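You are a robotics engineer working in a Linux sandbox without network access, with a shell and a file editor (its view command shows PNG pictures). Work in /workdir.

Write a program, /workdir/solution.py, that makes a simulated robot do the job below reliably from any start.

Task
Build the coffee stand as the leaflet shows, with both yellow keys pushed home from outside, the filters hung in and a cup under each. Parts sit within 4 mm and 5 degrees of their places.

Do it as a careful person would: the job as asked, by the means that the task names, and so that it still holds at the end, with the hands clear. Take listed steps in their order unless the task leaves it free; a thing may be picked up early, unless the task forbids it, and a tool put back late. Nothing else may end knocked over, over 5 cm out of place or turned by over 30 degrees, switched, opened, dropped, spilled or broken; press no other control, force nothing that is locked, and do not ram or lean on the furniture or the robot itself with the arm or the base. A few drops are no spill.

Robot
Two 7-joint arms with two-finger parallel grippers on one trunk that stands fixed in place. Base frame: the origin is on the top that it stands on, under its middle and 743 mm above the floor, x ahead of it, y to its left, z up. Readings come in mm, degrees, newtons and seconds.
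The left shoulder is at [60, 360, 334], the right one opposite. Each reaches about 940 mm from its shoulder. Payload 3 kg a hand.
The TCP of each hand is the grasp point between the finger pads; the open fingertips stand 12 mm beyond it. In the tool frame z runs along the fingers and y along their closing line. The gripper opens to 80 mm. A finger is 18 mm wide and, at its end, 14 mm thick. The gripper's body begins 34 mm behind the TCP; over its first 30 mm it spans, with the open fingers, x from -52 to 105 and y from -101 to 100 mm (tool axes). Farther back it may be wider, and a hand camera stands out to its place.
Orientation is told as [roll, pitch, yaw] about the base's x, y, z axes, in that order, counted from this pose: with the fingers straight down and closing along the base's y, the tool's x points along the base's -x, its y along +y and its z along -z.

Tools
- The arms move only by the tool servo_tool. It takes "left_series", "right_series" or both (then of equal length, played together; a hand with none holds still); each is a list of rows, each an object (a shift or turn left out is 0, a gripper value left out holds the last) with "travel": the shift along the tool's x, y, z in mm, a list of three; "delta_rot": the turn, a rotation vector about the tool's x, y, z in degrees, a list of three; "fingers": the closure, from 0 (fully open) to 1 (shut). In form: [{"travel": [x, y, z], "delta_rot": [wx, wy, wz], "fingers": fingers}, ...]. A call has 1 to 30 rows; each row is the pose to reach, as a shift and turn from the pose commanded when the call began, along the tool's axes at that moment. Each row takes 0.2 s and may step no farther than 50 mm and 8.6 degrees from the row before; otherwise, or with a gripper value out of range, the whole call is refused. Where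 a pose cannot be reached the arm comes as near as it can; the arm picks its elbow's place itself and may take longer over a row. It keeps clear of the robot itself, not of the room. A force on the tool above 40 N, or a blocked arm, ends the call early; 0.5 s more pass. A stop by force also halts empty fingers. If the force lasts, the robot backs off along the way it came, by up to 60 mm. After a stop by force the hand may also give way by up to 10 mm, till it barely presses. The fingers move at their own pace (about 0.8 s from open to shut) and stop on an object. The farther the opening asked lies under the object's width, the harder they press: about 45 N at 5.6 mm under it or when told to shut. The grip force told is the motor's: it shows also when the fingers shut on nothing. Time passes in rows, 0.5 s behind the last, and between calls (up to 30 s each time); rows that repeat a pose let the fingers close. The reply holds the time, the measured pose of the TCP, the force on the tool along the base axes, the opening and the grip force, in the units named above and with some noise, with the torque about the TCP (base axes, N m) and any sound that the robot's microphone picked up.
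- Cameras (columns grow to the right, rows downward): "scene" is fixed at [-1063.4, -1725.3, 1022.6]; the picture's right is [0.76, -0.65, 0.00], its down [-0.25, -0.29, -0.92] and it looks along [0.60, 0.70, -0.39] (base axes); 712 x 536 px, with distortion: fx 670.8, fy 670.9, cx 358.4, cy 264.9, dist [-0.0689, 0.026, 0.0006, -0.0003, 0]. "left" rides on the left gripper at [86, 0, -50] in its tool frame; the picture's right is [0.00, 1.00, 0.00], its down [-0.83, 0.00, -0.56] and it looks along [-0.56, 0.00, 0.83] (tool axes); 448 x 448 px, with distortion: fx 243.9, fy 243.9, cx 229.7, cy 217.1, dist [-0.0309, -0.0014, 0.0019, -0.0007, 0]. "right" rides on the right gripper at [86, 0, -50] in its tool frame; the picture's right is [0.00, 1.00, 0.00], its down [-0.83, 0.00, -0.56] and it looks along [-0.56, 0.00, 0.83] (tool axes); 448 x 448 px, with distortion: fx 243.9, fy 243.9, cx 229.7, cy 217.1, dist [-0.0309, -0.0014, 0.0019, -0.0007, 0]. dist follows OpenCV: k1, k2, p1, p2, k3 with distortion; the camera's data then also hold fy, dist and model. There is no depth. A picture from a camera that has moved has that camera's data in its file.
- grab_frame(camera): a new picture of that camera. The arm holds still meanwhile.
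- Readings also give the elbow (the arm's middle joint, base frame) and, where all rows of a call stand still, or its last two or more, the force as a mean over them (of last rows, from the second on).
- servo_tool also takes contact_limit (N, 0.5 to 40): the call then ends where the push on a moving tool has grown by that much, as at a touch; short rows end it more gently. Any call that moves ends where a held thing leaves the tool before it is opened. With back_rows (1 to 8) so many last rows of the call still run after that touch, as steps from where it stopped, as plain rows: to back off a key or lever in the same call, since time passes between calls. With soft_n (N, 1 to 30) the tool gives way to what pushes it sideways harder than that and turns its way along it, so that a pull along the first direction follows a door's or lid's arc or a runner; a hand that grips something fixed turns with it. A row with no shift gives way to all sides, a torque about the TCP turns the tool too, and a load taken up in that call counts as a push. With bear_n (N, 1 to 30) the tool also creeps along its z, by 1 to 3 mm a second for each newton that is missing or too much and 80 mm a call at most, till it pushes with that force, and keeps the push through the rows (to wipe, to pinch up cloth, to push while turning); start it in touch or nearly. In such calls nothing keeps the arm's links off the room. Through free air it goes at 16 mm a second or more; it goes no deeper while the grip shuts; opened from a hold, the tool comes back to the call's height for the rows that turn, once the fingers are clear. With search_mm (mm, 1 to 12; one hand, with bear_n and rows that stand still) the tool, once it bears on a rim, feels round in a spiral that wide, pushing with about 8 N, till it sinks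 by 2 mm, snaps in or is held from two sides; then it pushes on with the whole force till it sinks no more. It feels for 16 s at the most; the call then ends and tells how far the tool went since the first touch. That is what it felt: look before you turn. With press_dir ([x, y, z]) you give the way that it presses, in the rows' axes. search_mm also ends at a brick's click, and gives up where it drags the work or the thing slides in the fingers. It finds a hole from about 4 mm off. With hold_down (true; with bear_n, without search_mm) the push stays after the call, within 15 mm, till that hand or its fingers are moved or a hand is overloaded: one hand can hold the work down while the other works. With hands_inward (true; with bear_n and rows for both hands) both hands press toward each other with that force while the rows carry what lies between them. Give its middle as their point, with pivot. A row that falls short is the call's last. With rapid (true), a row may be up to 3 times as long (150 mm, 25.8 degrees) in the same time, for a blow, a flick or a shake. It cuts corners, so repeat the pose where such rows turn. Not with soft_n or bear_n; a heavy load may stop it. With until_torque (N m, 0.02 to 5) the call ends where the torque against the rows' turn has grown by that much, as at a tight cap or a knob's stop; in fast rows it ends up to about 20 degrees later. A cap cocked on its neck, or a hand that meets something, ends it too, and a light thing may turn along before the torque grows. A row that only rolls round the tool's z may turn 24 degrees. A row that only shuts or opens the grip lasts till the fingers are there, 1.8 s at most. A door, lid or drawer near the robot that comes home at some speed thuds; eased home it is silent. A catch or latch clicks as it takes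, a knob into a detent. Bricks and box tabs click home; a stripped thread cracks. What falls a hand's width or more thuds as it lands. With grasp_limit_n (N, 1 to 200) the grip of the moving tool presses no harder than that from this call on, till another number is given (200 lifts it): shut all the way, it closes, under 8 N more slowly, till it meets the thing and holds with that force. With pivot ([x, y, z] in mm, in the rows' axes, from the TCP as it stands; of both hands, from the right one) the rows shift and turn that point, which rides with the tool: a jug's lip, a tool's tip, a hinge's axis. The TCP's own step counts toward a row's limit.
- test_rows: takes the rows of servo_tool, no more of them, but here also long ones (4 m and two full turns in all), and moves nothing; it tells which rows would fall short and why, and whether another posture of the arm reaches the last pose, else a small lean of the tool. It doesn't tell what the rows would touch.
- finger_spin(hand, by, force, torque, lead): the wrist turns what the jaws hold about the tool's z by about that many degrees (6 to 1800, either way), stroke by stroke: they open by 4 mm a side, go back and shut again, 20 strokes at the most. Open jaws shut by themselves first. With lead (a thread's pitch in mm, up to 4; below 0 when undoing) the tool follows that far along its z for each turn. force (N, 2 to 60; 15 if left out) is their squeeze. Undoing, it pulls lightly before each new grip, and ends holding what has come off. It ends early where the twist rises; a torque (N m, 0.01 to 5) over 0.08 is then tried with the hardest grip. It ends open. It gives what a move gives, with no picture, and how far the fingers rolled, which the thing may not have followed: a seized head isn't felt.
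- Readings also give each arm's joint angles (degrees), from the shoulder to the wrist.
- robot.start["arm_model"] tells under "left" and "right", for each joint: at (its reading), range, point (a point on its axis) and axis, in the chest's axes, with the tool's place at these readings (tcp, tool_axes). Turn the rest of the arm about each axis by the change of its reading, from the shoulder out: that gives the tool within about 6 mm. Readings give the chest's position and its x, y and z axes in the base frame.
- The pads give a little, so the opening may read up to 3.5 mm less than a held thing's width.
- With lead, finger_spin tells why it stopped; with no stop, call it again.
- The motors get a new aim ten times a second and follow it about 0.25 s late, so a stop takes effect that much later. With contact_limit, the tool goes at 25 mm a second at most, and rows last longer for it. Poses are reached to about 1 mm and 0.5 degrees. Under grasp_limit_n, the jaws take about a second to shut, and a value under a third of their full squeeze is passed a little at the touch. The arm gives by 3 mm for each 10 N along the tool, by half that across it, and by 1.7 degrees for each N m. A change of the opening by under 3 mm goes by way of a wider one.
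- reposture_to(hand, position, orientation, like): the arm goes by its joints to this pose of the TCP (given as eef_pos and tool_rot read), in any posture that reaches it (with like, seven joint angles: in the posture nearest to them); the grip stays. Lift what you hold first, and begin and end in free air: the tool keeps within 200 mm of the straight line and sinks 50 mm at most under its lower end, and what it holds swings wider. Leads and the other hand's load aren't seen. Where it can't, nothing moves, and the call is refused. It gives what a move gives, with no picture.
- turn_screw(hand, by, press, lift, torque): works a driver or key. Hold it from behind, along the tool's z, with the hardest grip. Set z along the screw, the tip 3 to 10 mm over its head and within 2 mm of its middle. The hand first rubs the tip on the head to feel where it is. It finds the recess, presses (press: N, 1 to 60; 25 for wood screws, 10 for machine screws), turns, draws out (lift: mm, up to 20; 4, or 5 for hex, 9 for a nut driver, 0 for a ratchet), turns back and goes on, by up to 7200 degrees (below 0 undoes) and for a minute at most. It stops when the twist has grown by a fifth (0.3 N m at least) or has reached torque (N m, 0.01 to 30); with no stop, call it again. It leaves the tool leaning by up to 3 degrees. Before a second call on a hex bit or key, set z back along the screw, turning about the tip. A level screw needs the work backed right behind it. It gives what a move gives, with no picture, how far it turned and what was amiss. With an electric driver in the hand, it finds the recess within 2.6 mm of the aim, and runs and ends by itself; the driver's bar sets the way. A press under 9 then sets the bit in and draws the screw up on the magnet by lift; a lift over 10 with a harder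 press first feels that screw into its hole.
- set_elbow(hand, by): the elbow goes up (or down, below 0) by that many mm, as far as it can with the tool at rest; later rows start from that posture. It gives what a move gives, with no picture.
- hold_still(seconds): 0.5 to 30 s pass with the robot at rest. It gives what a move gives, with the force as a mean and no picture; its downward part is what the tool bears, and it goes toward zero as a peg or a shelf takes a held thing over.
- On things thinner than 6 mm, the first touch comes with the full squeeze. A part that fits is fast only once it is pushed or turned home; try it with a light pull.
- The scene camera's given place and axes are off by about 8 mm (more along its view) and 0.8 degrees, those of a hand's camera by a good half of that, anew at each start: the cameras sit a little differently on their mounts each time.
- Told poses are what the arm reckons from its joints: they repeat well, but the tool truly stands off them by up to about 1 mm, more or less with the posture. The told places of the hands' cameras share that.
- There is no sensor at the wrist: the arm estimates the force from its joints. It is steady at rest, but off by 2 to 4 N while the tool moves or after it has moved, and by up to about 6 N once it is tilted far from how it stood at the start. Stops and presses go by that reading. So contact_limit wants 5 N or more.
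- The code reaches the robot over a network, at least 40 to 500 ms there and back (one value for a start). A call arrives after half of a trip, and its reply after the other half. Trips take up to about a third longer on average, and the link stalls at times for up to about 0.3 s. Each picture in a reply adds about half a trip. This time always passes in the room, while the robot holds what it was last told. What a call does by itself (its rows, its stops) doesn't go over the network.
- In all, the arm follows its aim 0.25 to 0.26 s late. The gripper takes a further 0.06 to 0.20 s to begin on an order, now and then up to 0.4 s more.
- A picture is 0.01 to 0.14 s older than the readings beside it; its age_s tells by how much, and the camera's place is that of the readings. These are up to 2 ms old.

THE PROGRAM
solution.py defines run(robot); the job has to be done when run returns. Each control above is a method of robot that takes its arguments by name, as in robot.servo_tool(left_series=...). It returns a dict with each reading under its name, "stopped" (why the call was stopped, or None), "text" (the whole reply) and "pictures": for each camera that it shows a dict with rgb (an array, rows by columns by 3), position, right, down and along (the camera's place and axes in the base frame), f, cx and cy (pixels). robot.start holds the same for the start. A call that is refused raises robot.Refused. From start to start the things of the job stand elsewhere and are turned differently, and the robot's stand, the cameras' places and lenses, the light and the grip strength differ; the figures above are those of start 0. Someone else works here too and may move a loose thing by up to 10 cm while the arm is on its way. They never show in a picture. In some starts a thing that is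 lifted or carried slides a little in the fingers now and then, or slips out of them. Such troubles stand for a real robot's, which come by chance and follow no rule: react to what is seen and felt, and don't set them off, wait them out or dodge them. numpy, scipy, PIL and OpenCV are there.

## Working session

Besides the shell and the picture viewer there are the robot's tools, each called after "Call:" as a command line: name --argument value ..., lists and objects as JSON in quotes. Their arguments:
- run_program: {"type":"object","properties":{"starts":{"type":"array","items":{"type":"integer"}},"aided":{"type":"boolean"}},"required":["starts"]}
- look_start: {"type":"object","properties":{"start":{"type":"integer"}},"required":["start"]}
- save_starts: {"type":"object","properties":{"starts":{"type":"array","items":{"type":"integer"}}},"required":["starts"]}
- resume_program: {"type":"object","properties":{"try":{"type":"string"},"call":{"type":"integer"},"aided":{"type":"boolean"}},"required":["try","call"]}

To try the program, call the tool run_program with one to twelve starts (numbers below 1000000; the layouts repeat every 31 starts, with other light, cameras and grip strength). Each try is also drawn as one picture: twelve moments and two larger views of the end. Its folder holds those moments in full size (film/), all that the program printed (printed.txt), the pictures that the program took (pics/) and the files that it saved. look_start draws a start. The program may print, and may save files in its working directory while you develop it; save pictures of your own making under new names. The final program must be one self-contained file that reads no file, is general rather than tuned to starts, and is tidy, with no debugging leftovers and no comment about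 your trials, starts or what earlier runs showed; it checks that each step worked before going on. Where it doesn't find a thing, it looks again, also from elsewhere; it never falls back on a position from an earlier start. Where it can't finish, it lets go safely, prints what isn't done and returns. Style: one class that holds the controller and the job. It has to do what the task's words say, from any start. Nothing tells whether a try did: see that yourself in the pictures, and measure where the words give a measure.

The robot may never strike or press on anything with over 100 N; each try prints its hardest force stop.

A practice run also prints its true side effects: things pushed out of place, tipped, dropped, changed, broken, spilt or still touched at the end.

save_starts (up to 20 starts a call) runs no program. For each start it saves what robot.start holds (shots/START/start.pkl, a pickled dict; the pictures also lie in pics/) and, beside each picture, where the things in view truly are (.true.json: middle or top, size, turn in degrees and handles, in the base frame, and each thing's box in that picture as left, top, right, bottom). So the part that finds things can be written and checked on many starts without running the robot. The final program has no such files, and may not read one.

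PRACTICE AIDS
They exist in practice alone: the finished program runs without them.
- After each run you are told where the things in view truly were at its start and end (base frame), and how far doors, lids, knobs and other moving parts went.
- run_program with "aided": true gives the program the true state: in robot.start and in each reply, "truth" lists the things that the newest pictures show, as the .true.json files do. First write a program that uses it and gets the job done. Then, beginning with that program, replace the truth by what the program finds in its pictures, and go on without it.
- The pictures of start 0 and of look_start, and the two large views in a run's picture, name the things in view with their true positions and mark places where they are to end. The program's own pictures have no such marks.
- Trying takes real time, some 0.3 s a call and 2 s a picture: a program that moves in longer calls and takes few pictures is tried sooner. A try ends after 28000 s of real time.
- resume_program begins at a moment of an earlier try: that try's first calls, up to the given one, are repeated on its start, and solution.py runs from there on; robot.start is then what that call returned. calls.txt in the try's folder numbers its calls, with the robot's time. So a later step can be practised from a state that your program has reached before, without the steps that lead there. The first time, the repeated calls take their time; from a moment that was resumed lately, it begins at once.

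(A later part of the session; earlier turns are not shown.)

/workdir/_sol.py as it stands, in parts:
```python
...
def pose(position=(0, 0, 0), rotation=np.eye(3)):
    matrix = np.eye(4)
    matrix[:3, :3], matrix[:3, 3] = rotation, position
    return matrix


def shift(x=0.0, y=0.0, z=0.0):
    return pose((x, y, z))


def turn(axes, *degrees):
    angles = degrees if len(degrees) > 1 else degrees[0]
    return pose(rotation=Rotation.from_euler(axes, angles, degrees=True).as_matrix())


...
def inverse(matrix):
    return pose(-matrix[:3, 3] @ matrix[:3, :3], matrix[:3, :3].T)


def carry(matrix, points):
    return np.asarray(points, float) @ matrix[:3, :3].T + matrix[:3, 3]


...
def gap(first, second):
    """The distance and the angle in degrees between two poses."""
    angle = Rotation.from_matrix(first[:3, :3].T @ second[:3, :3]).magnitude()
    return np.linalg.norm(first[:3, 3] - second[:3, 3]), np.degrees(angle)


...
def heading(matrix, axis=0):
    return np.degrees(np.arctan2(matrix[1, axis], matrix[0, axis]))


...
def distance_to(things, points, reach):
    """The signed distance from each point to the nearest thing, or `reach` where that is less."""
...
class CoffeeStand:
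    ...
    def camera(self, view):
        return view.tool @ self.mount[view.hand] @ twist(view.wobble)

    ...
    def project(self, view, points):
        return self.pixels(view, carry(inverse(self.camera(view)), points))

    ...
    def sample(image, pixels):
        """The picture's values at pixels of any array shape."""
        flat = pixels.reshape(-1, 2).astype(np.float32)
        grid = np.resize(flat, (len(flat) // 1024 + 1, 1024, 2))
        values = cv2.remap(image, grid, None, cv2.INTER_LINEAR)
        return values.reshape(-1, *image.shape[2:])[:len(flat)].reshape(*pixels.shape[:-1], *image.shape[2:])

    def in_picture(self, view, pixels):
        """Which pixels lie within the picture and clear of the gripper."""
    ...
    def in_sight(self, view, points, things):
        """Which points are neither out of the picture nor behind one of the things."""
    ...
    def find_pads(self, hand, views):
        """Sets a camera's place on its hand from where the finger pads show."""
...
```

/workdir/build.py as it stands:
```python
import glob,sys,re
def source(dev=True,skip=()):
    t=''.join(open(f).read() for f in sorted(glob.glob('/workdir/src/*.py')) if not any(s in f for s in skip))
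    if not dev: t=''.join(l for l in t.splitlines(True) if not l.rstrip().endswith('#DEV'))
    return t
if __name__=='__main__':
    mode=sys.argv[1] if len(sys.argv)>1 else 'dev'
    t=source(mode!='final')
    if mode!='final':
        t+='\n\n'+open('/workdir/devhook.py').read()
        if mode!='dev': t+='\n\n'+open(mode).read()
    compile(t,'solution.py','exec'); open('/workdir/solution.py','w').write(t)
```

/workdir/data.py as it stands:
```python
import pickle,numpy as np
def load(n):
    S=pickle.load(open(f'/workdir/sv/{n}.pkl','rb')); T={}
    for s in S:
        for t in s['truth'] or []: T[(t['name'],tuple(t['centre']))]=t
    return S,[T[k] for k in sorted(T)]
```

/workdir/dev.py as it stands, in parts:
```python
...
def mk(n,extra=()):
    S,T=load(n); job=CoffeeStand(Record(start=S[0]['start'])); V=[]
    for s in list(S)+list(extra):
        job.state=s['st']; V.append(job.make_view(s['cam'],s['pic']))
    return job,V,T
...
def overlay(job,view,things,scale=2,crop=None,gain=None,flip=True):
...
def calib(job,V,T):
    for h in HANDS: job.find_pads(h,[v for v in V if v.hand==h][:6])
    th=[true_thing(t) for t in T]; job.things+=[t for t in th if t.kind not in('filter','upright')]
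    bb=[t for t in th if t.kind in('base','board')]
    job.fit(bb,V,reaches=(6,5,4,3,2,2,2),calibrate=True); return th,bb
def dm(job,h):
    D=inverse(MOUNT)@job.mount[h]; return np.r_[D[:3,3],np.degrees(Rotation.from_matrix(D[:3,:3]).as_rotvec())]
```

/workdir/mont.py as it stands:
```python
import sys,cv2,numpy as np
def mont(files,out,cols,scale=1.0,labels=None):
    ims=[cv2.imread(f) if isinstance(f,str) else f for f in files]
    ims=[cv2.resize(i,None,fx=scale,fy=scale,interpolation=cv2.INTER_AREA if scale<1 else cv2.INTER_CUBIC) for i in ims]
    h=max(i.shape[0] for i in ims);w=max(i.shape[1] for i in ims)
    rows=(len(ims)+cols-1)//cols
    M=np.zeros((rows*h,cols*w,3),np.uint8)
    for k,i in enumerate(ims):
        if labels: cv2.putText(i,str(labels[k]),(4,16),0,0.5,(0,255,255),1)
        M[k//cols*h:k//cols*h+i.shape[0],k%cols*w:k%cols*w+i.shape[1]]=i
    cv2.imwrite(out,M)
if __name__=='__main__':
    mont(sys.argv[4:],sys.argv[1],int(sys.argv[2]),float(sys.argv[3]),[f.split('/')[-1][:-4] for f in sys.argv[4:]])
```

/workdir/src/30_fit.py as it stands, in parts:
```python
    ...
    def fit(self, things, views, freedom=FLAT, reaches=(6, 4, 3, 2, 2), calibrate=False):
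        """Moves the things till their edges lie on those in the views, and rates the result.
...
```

View /workdir/start0/pics/000_scene.png

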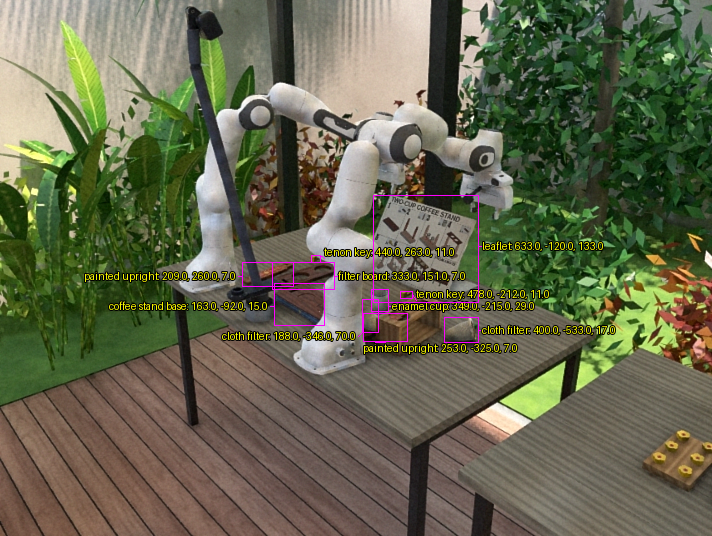

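```bash
cd /workdir && sed -i '/if TOLD/d' src/30_fit.py && sed -i "s/+'\\\\nTOLD=False\\\\n'//" dev.py && head -3 dev.py && cat > t2.py <<'E'
from dev import *
ex=pickle.load(open('runs/004_start1/shots.pkl','rb')); ex2=pickle.load(open('runs/005_start1/shots.pkl','rb'))
job,V,T=mk(1,ex+ex2); L=V[10:10+len(ex)]; R=V[10+len(ex):]
th,bb=calib(job,V[:10]+L[9:11],T)
print(dm(job,'left'),dm(job,'right'))
for t in T: print(t)
if __name__=='__main__':
    for t in th:
        if t.kind in('cup','key','rack'): 
            p=t.pose.copy(); job.fit([t],V); print(t.kind,(inverse(p)@t.pose)[:3,3],gap(p,t.pose),t.match,t.seen)
    mont([overlay(job,v,job.things,scale=1.5) for v in (L[9],L[10],R[6],R[7],R[8],R[14])],'v/a.png',3)
E
python3 t2.py
```

```text
import build,pickle,time,sys
open('/workdir/_sol.py','w').write(build.source())
import _sol
[  1.64  -3.48 -10.77   0.62   0.23   0.12] [ 3.85 -1.64 -5.17  0.25 -0.15 -0.26]
{'name': 'cloth filter', 'centre': [46.0, -688.0, 17.0], 'size': [146.0, 82.0, 100.0], 'yaw': 147.0, 'tilt': 72, 'foot_top_z': [-60.0, 93.0]}
{'name': 'cloth filter', 'centre': [291.0, -680.0, 17.0], 'size': [146.0, 82.0, 100.0], 'yaw': -6.0, 'tilt': 72, 'foot_top_z': [-60.0, 93.0]}
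{'name': 'coffee stand base', 'centre': [219.0, -206.0, 15.0], 'size': [310.0, 130.0, 30.0], 'yaw': -85.0, 'tilt': 0, 'foot_top_z': [0.0, 30.0]}
{'name': 'enamel cup', 'centre': [395.0, -267.0, 29.0], 'size': [79.0, 56.0, 58.0], 'yaw': 170.0, 'tilt': 0, 'foot_top_z': [0.0, 58.0]}
{'name': 'enamel cup', 'centre': [404.0, -76.0, 29.0], 'size': [79.0, 56.0, 58.0], 'yaw': -68.0, 'tilt': 0, 'foot_top_z': [0.0, 58.0]}
{'name': 'filter board', 'centre': [343.0, 45.0, 7.0], 'size': [310.0, 100.0, 14.0], 'yaw': 1.0, 'tilt': 0, 'foot_top_z': [0.0, 14.0]}
{'name': 'filter drying rack', 'centre': [189.0, -563.0, 50.0], 'size': [100.0, 220.0, 100.0], 'yaw': -92.0, 'tilt': 0, 'foot_top_z': [0.0, 100.0]}
{'name': 'leaflet', 'centre': [639.0, -200.0, 133.0], 'size': [420.0, 193.0, 265.0], 'yaw': -90.0, 'tilt': 0, 'foot_top_z': [0.0, 265.0]}
{'name': 'painted upright', 'centre': [344.0, 199.0, 7.0], 'size': [14.0, 50.0, 228.0], 'yaw': -2.0, 'tilt': 90, 'foot_top_z': [0.0, 14.0]}
{'name': 'painted upright', 'centre': [384.0, -429.0, 7.0], 'size': [14.0, 50.0, 228.0], 'yaw': 10.0, 'tilt': 90, 'foot_top_z': [0.0, 14.0]}
{'name': 'tenon key', 'centre': [364.0, -208.0, 11.0], 'size': [54.0, 16.0, 22.0], 'yaw': 0.0, 'tilt': 0, 'foot_top_z': [0.0, 22.0]}
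{'name': 'tenon key', 'centre': [494.0, -105.0, 11.0], 'size': [54.0, 16.0, 22.0], 'yaw': -172.0, 'tilt': 0, 'foot_top_z': [0.0, 22.0]}
cup [0.24 0.21 0.  ] (np.float64(0.3180988982408319), np.float64(0.1573621529125621)) 0.6925662126972447 1592.0
cup [0.14 0.26 0.  ] (np.float64(0.29175082136896224), np.float64(0.7979217469185954)) 0.6961040288144702 914.0
rack [-0.3   0.17  0.  ] (np.float64(0.33927541404726247), np.float64(0.27991586740863855)) 0.5902329490784017 935.0
key [-0.26 -0.17  0.  ] (np.float64(0.3105753334881759), np.float64(0.3692059730145741)) 0.9454906132216815 541.0
key [-0.13 -0.62  0.  ] (np.float64(0.6380599976963509), np.float64(0.4626056086568246)) 0.8756519815010058 557.0
```

View /workdir/v/a.png

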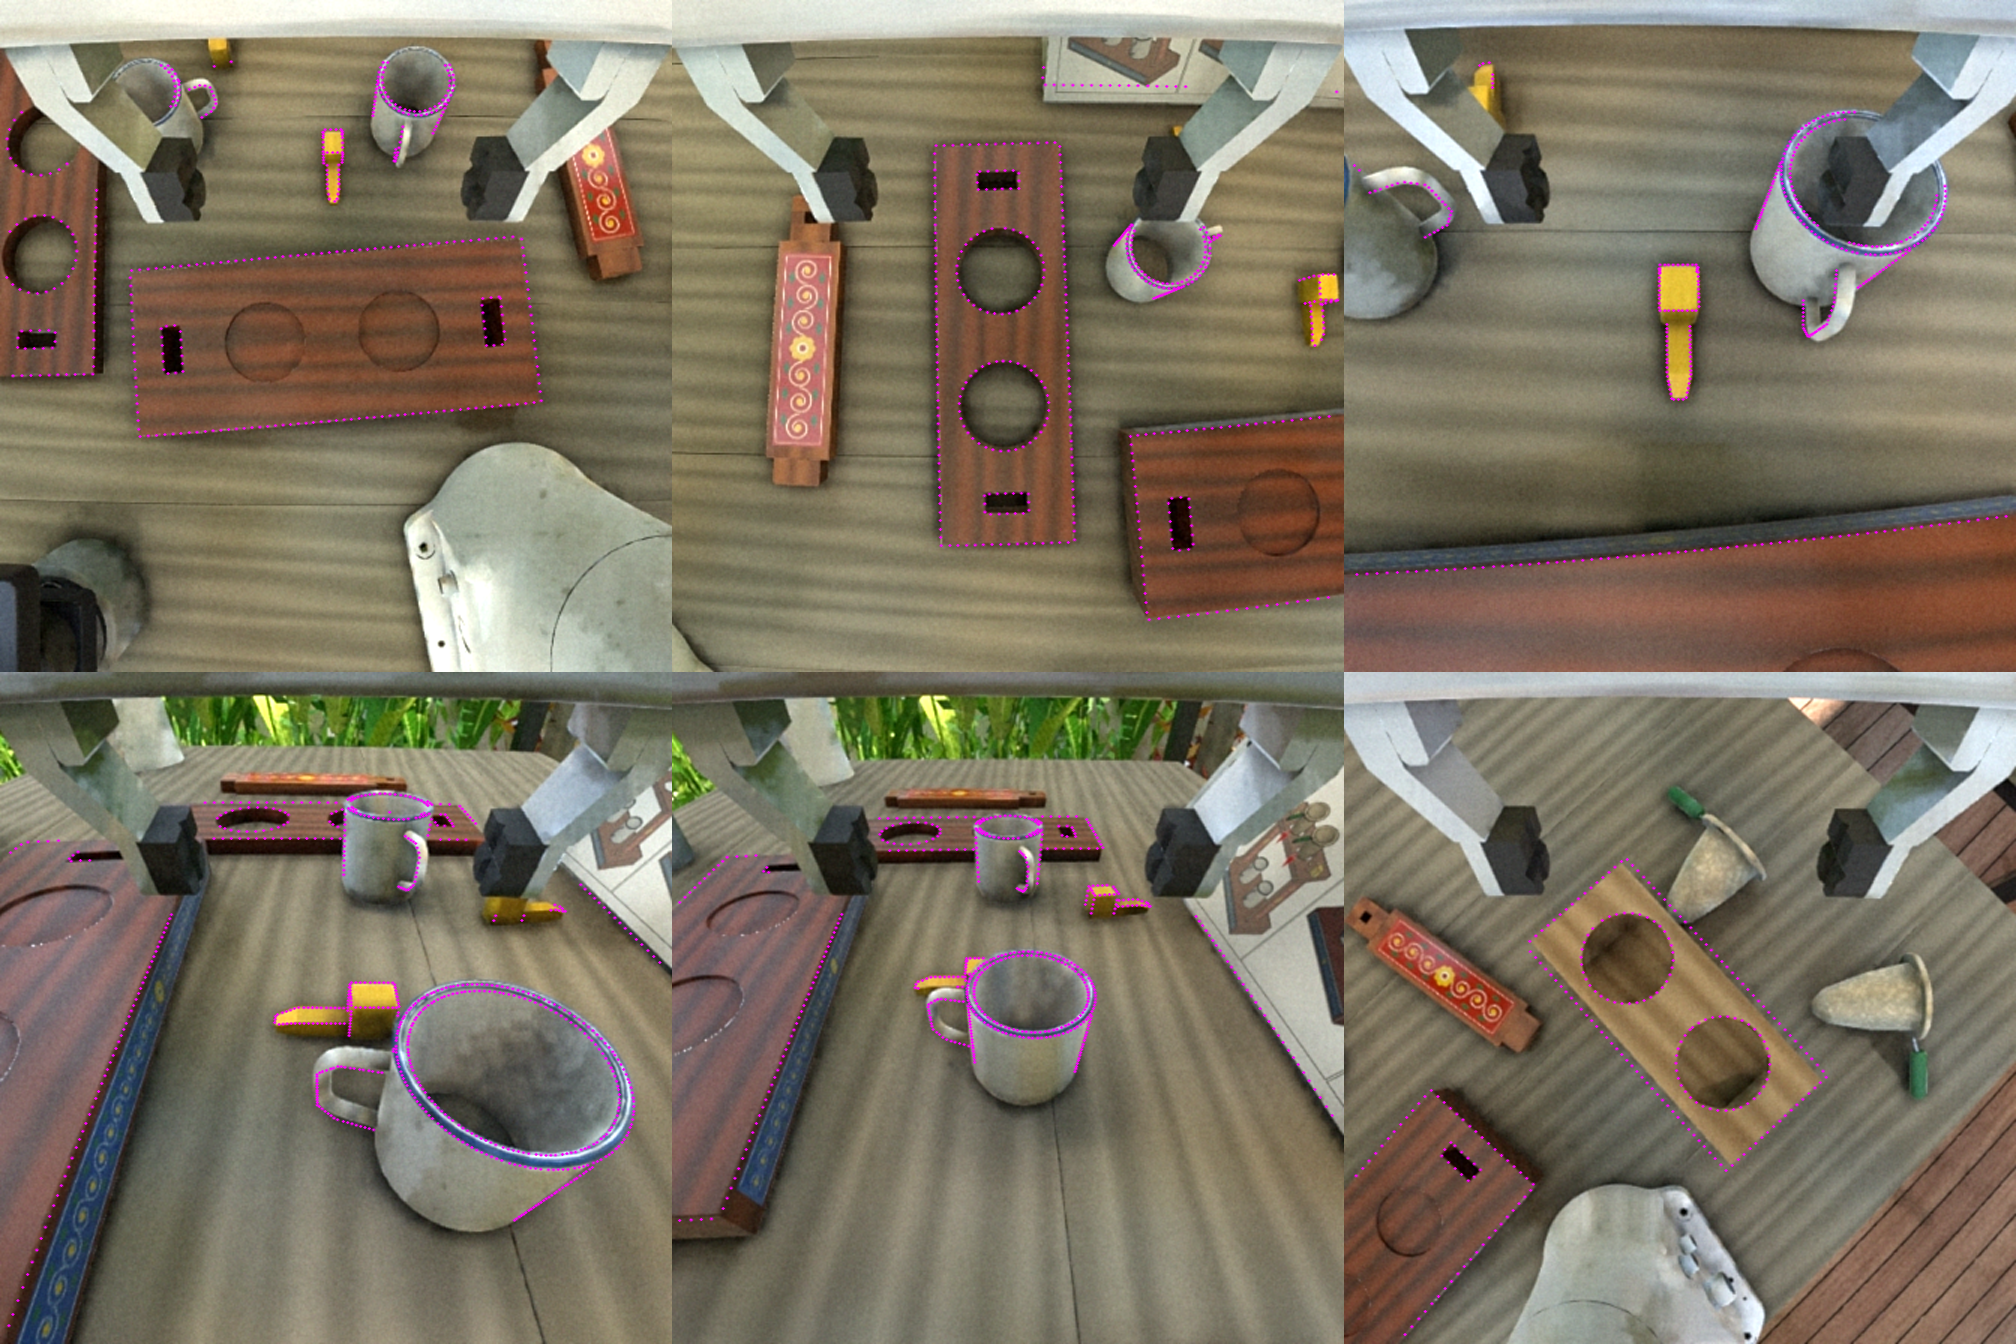

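```bash
cd /workdir
cat > t3.py <<'E'
from dev import *
def feats(job,v):
    rgb=cv2.GaussianBlur(v.rgb.astype(np.float32),(0,0),1.0)+4
    lg=np.log(rgb); f=np.dstack([lg[...,0]-lg[...,1],lg[...,2]-lg[...,1],lg[...,1]])
    g=np.array([(x,y,0) for x in range(130,560,8) for y in range(-700,420,8)],float)
    px=job.project(v,g); ok=job.in_picture(v,px)
    return f-np.median(job.sample(f,px[ok]),0),np.median(job.sample(f,px[ok]),0)
P={'base':[(x,y,30) for x in range(-100,101,10) for y in(-50,-40,40,50)],'board':[(x,y,14) for x in range(-140,141,10) for y in(-42,42)],
 'key':[(x,y,22) for x in(-14,-10,-6) for y in(-3,0,3)],'rack':[(x,y,100) for x in(-100,-95,0,95,100) for y in(-30,-10,10,30)],
 'cup':[(27*np.cos(a),27*np.sin(a),z) for a in np.arange(0,6.2,.3) for z in(15,30,45)],'rim':[(26.7*np.cos(a),26.7*np.sin(a),57) for a in np.arange(0,6.2,.3)],
 'upright':[(x,y,7) for x in range(30,181,10) for y in(-12,-5,0,5,12)],'uwood':[(x,y,7) for x in(6,12,197) for y in(-10,0,10)]}
if __name__=='__main__':
  S={k:[] for k in list(P)+['table','ref']}
  for n in range(31):
    job,V,T=mk(n); th,bb=calib(job,V,T)
    ups=[t for t in th if t.kind=='upright' and t.pose[1,3]>0]
    for t in ups:
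        if abs(heading(t.pose))>100: t.pose=t.pose@shift(228)@turn('z',180)
    pickle.dump(job.mount,open(f'sv/m{n}.pkl','wb'))
    for v in V:
        f,ref=feats(job,v); S['ref'].append(ref[None])
        for t in job.things[1:]+ups:
            for k in P:
                if {'rim':'cup','uwood':'upright'}.get(k,k)==t.kind:
                    p=carry(t.pose,P[k]); ok=job.in_sight(v,p,[o for o in job.things if o is not t]); 
                    if ok.any(): S[k].append(job.sample(f,job.project(v,p[ok])))
        g=np.array([(x,y,0) for x in range(130,520,30) for y in range(-300,100,30)],float); g=g[distance_to(job.things+ups,g,30)>25]; ok=job.in_sight(v,g,job.things)
        if ok.any(): S['table'].append(job.sample(f,job.project(v,g[ok])))
  for k in S:
    a=np.vstack(S[k]); print(k,len(a),*np.percentile(a,[1,10,50,90,99],axis=0).T)
E
python3 t3.py
cat > t4.py <<'E'
from t3 import *
ims=[]
for n in (0,4,9,13,16,20,22,27):
    job,V,T=mk(n)
    for i in (0,5):
        v=V[i]; f,_=feats(job,v); 
        ims.append(np.ascontiguousarray(v.rgb[::-1,::-1,::-1]))
mont(ims,'v/a.png',4)
E
python3 t4.py
```

```text
base 16112 [0.16 0.21 0.31 0.43 0.49] [-0.2  -0.13 -0.04  0.06  0.11] [-0.8  -0.53 -0.31 -0.15 -0.08]
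board 10566 [0.12 0.18 0.28 0.37 0.43] [-0.15 -0.09  0.    0.1   0.15] [-0.63 -0.44 -0.26 -0.12  0.03]
key 3931 [-0.08  0.08  0.12  0.15  0.17] [-1.13 -0.94 -0.76 -0.51 -0.06] [0.26 0.39 0.52 0.65 0.97]
rack 3016 [0.04 0.11 0.15 0.18 0.2 ] [-0.27 -0.24 -0.2  -0.15 -0.08] [-0.44  0.03  0.22  0.36  0.48]
cup 28283 [-0.14 -0.1  -0.06 -0.02  0.02] [-0.07  0.03  0.12  0.18  0.24] [-0.48 -0.18  0.17  0.41  0.57]
rim 9001 [-0.15 -0.12 -0.08 -0.04 -0.  ] [0.05 0.11 0.17 0.23 0.27] [-0.25 -0.    0.2   0.37  0.52]
upright 11456 [0.07 0.24 0.49 0.81 1.11] [-0.92 -0.39 -0.14  0.15  0.23] [-0.78 -0.43 -0.05  0.32  0.63]
uwood 1231 [0.17 0.26 0.32 0.35 0.39] [-0.28 -0.2  -0.12 -0.05  0.02] [-0.46 -0.16  0.    0.13  0.31]
table 13878 [-0.09 -0.04 -0.01  0.03  0.63] [-0.28 -0.05  0.    0.05  0.09] [-0.75 -0.15  0.09  0.24  0.42]
ref 310 [-0.1  -0.02  0.03  0.08  0.16] [-0.28 -0.19 -0.13 -0.06 -0.03] [4.17 4.3  4.48 4.68 4.97]
```

View /workdir/v/a.png

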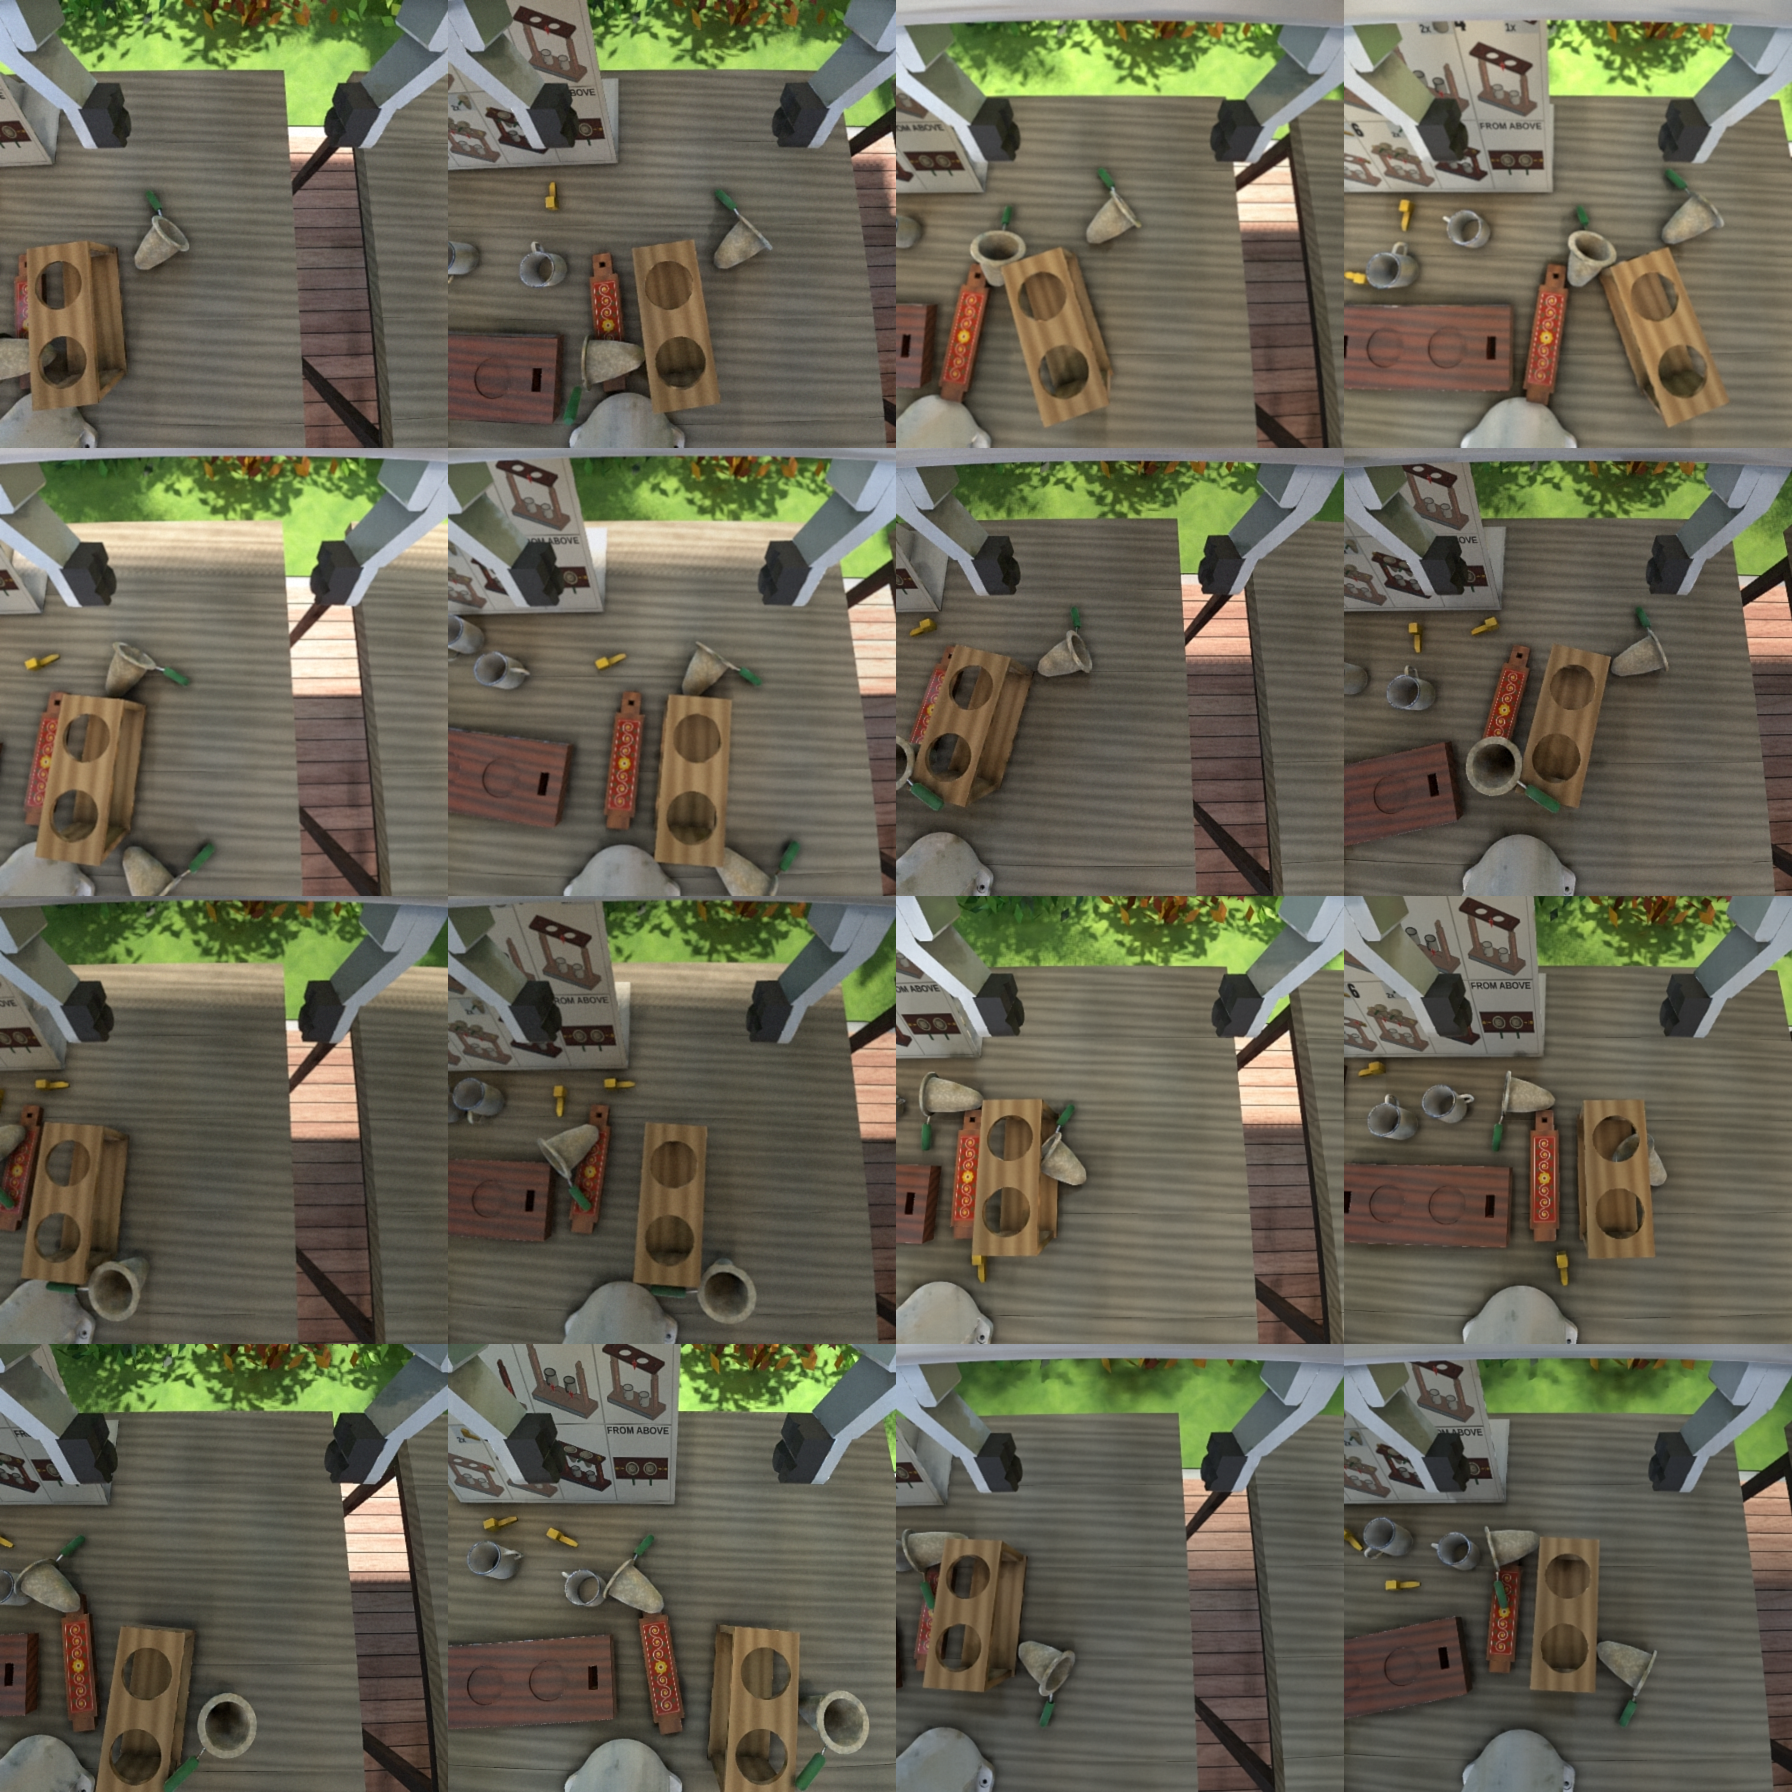

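```bash
cd /workdir && cat > t4.py <<'E'
from t3 import *
def ramp(x,a,b): return np.clip((x-a)/(b-a),0,1)
def classes(f):
    u,v,l=np.moveaxis(f,2,0)
    wood=ramp(u+0.6*v,0.06,0.16); yellow=ramp(-v,0.35,0.5)*ramp(u,-0.08,0)*ramp(l,-0.3,0)
    return dict(wood=wood,yellow=yellow,tan=ramp(u-v,0.14,0.26)*(1-wood)*(1-yellow),white=ramp(v-u,0.06,0.14)*ramp(l,-0.3,0.0)*ramp(u,-0.3,-0.2),green=ramp(-u,0.18,0.3))
xs=np.arange(-100,900,3.);ys=np.arange(-850,600,3.)
ims=[]
for n in (0,8,14,16):
    job,V,T=mk(n); job.mount=pickle.load(open(f'sv/m{n}.pkl','rb')); C=[classes(feats(job,v)[0]) for v in V]
    def ortho(k,z):
        g=np.stack(np.meshgrid(xs,ys,[z],indexing='ij'),-1).reshape(-1,3); s=0;w=0
        for v,c in zip(V,C):
            px=job.project(v,g); ok=job.in_picture(v,px); e=job.camera(v)[:3,3]-g; ww=ok*(e[:,2]/np.linalg.norm(e,axis=1))**4
            s=s+ww*job.sample(c[k].astype(np.float32),px); w=w+ww
        return (s/np.maximum(w,1e-6)).reshape(len(xs),len(ys))[::-1,::-1]
    ims.append((np.dstack([ortho('white',2),ortho('tan',100),ortho('wood',14)])*255).astype(np.uint8))
    ims.append((np.dstack([ortho('white',57),ortho('green',10),ortho('yellow',15)])*255).astype(np.uint8))
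mont(ims,'v/a.png',2,1.4)
E
python3 t4.py
```

```text
(no output)
```

View /workdir/v/a.png

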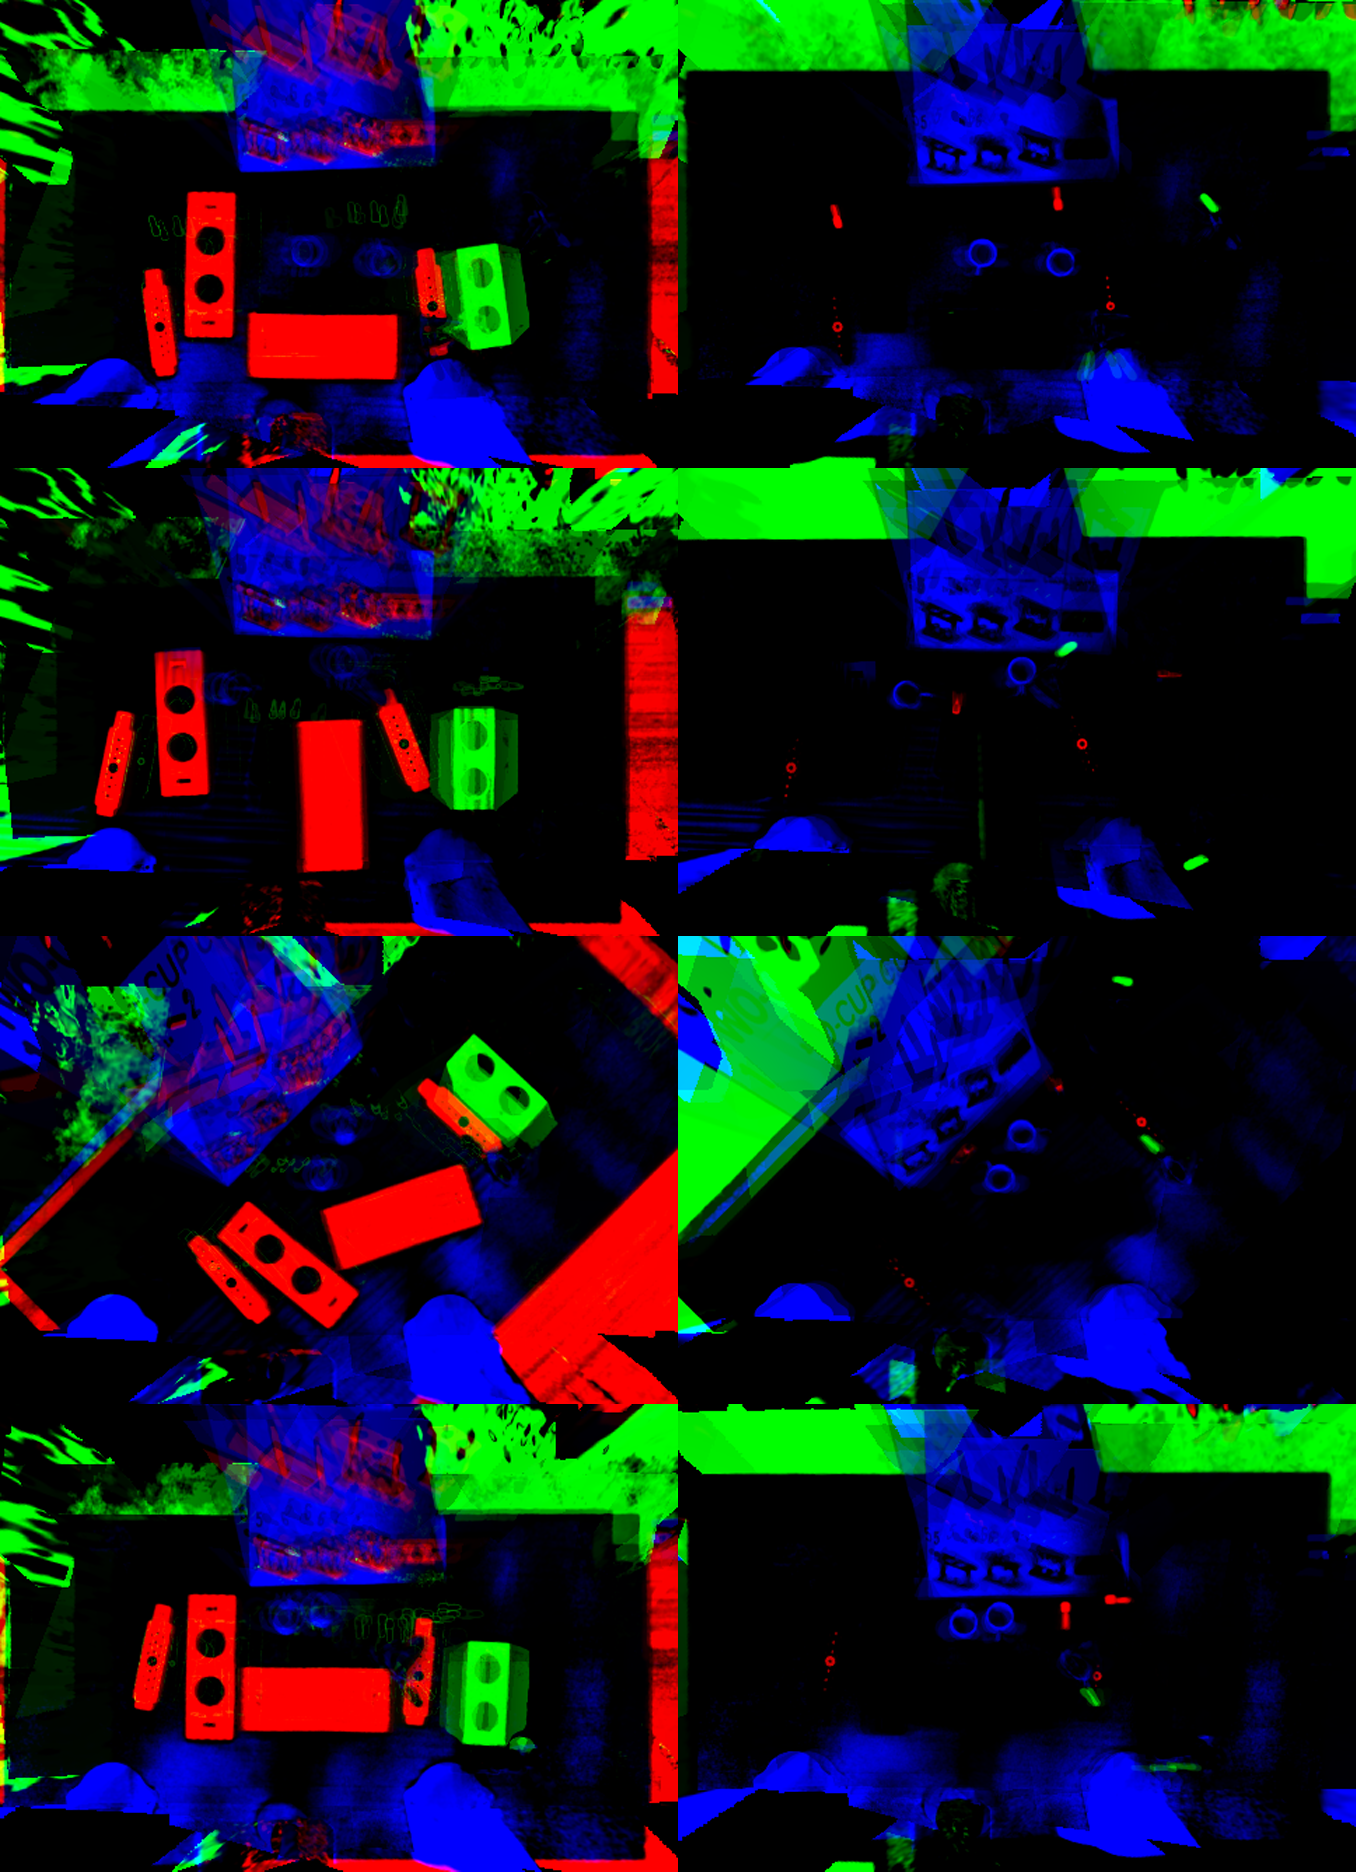

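```bash
cd /workdir && cat > t4.py <<'E'
from t3 import *
ims=[]
for n in range(31):
    job,V,T=mk(n); r=np.array([feats(job,v)[1] for v in V]); sat=np.mean([(v.rgb[:280].max(2)>250).mean() for v in V])
    if n in(0,1,8,14) or sat>0.04: print(n,round(sat,3),r[:,2],r[:,1])
    if n==8: ims+=[np.ascontiguousarray(V[i].rgb[::-1,::-1,::-1]) for i in(1,5,7)]
mont(ims,'v/a.png',3,1.3)
E
python3 t4.py
```

```text
0 0.001 [4.64 4.51 4.58 4.62 4.48 4.57 4.58 4.48 4.5  4.71] [-0.12 -0.14 -0.14 -0.14 -0.14 -0.13 -0.14 -0.14 -0.14 -0.12]
1 0.0 [4.33 4.35 4.38 4.33 4.24 4.3  4.29 4.21 4.21 4.34] [-0.18 -0.29 -0.28 -0.28 -0.29 -0.18 -0.19 -0.18 -0.19 -0.18]
8 0.016 [5.06 4.81 4.72 4.81 4.87 4.96 4.81 4.83 4.98 5.16] [-0.22 -0.16 -0.16 -0.16 -0.17 -0.22 -0.22 -0.22 -0.22 -0.21]
14 0.005 [4.62 4.6  4.76 4.91 4.45 4.52 4.53 4.52 4.53 4.61] [-0.1  -0.16 -0.16 -0.16 -0.13 -0.13 -0.16 -0.15 -0.13 -0.14]
```

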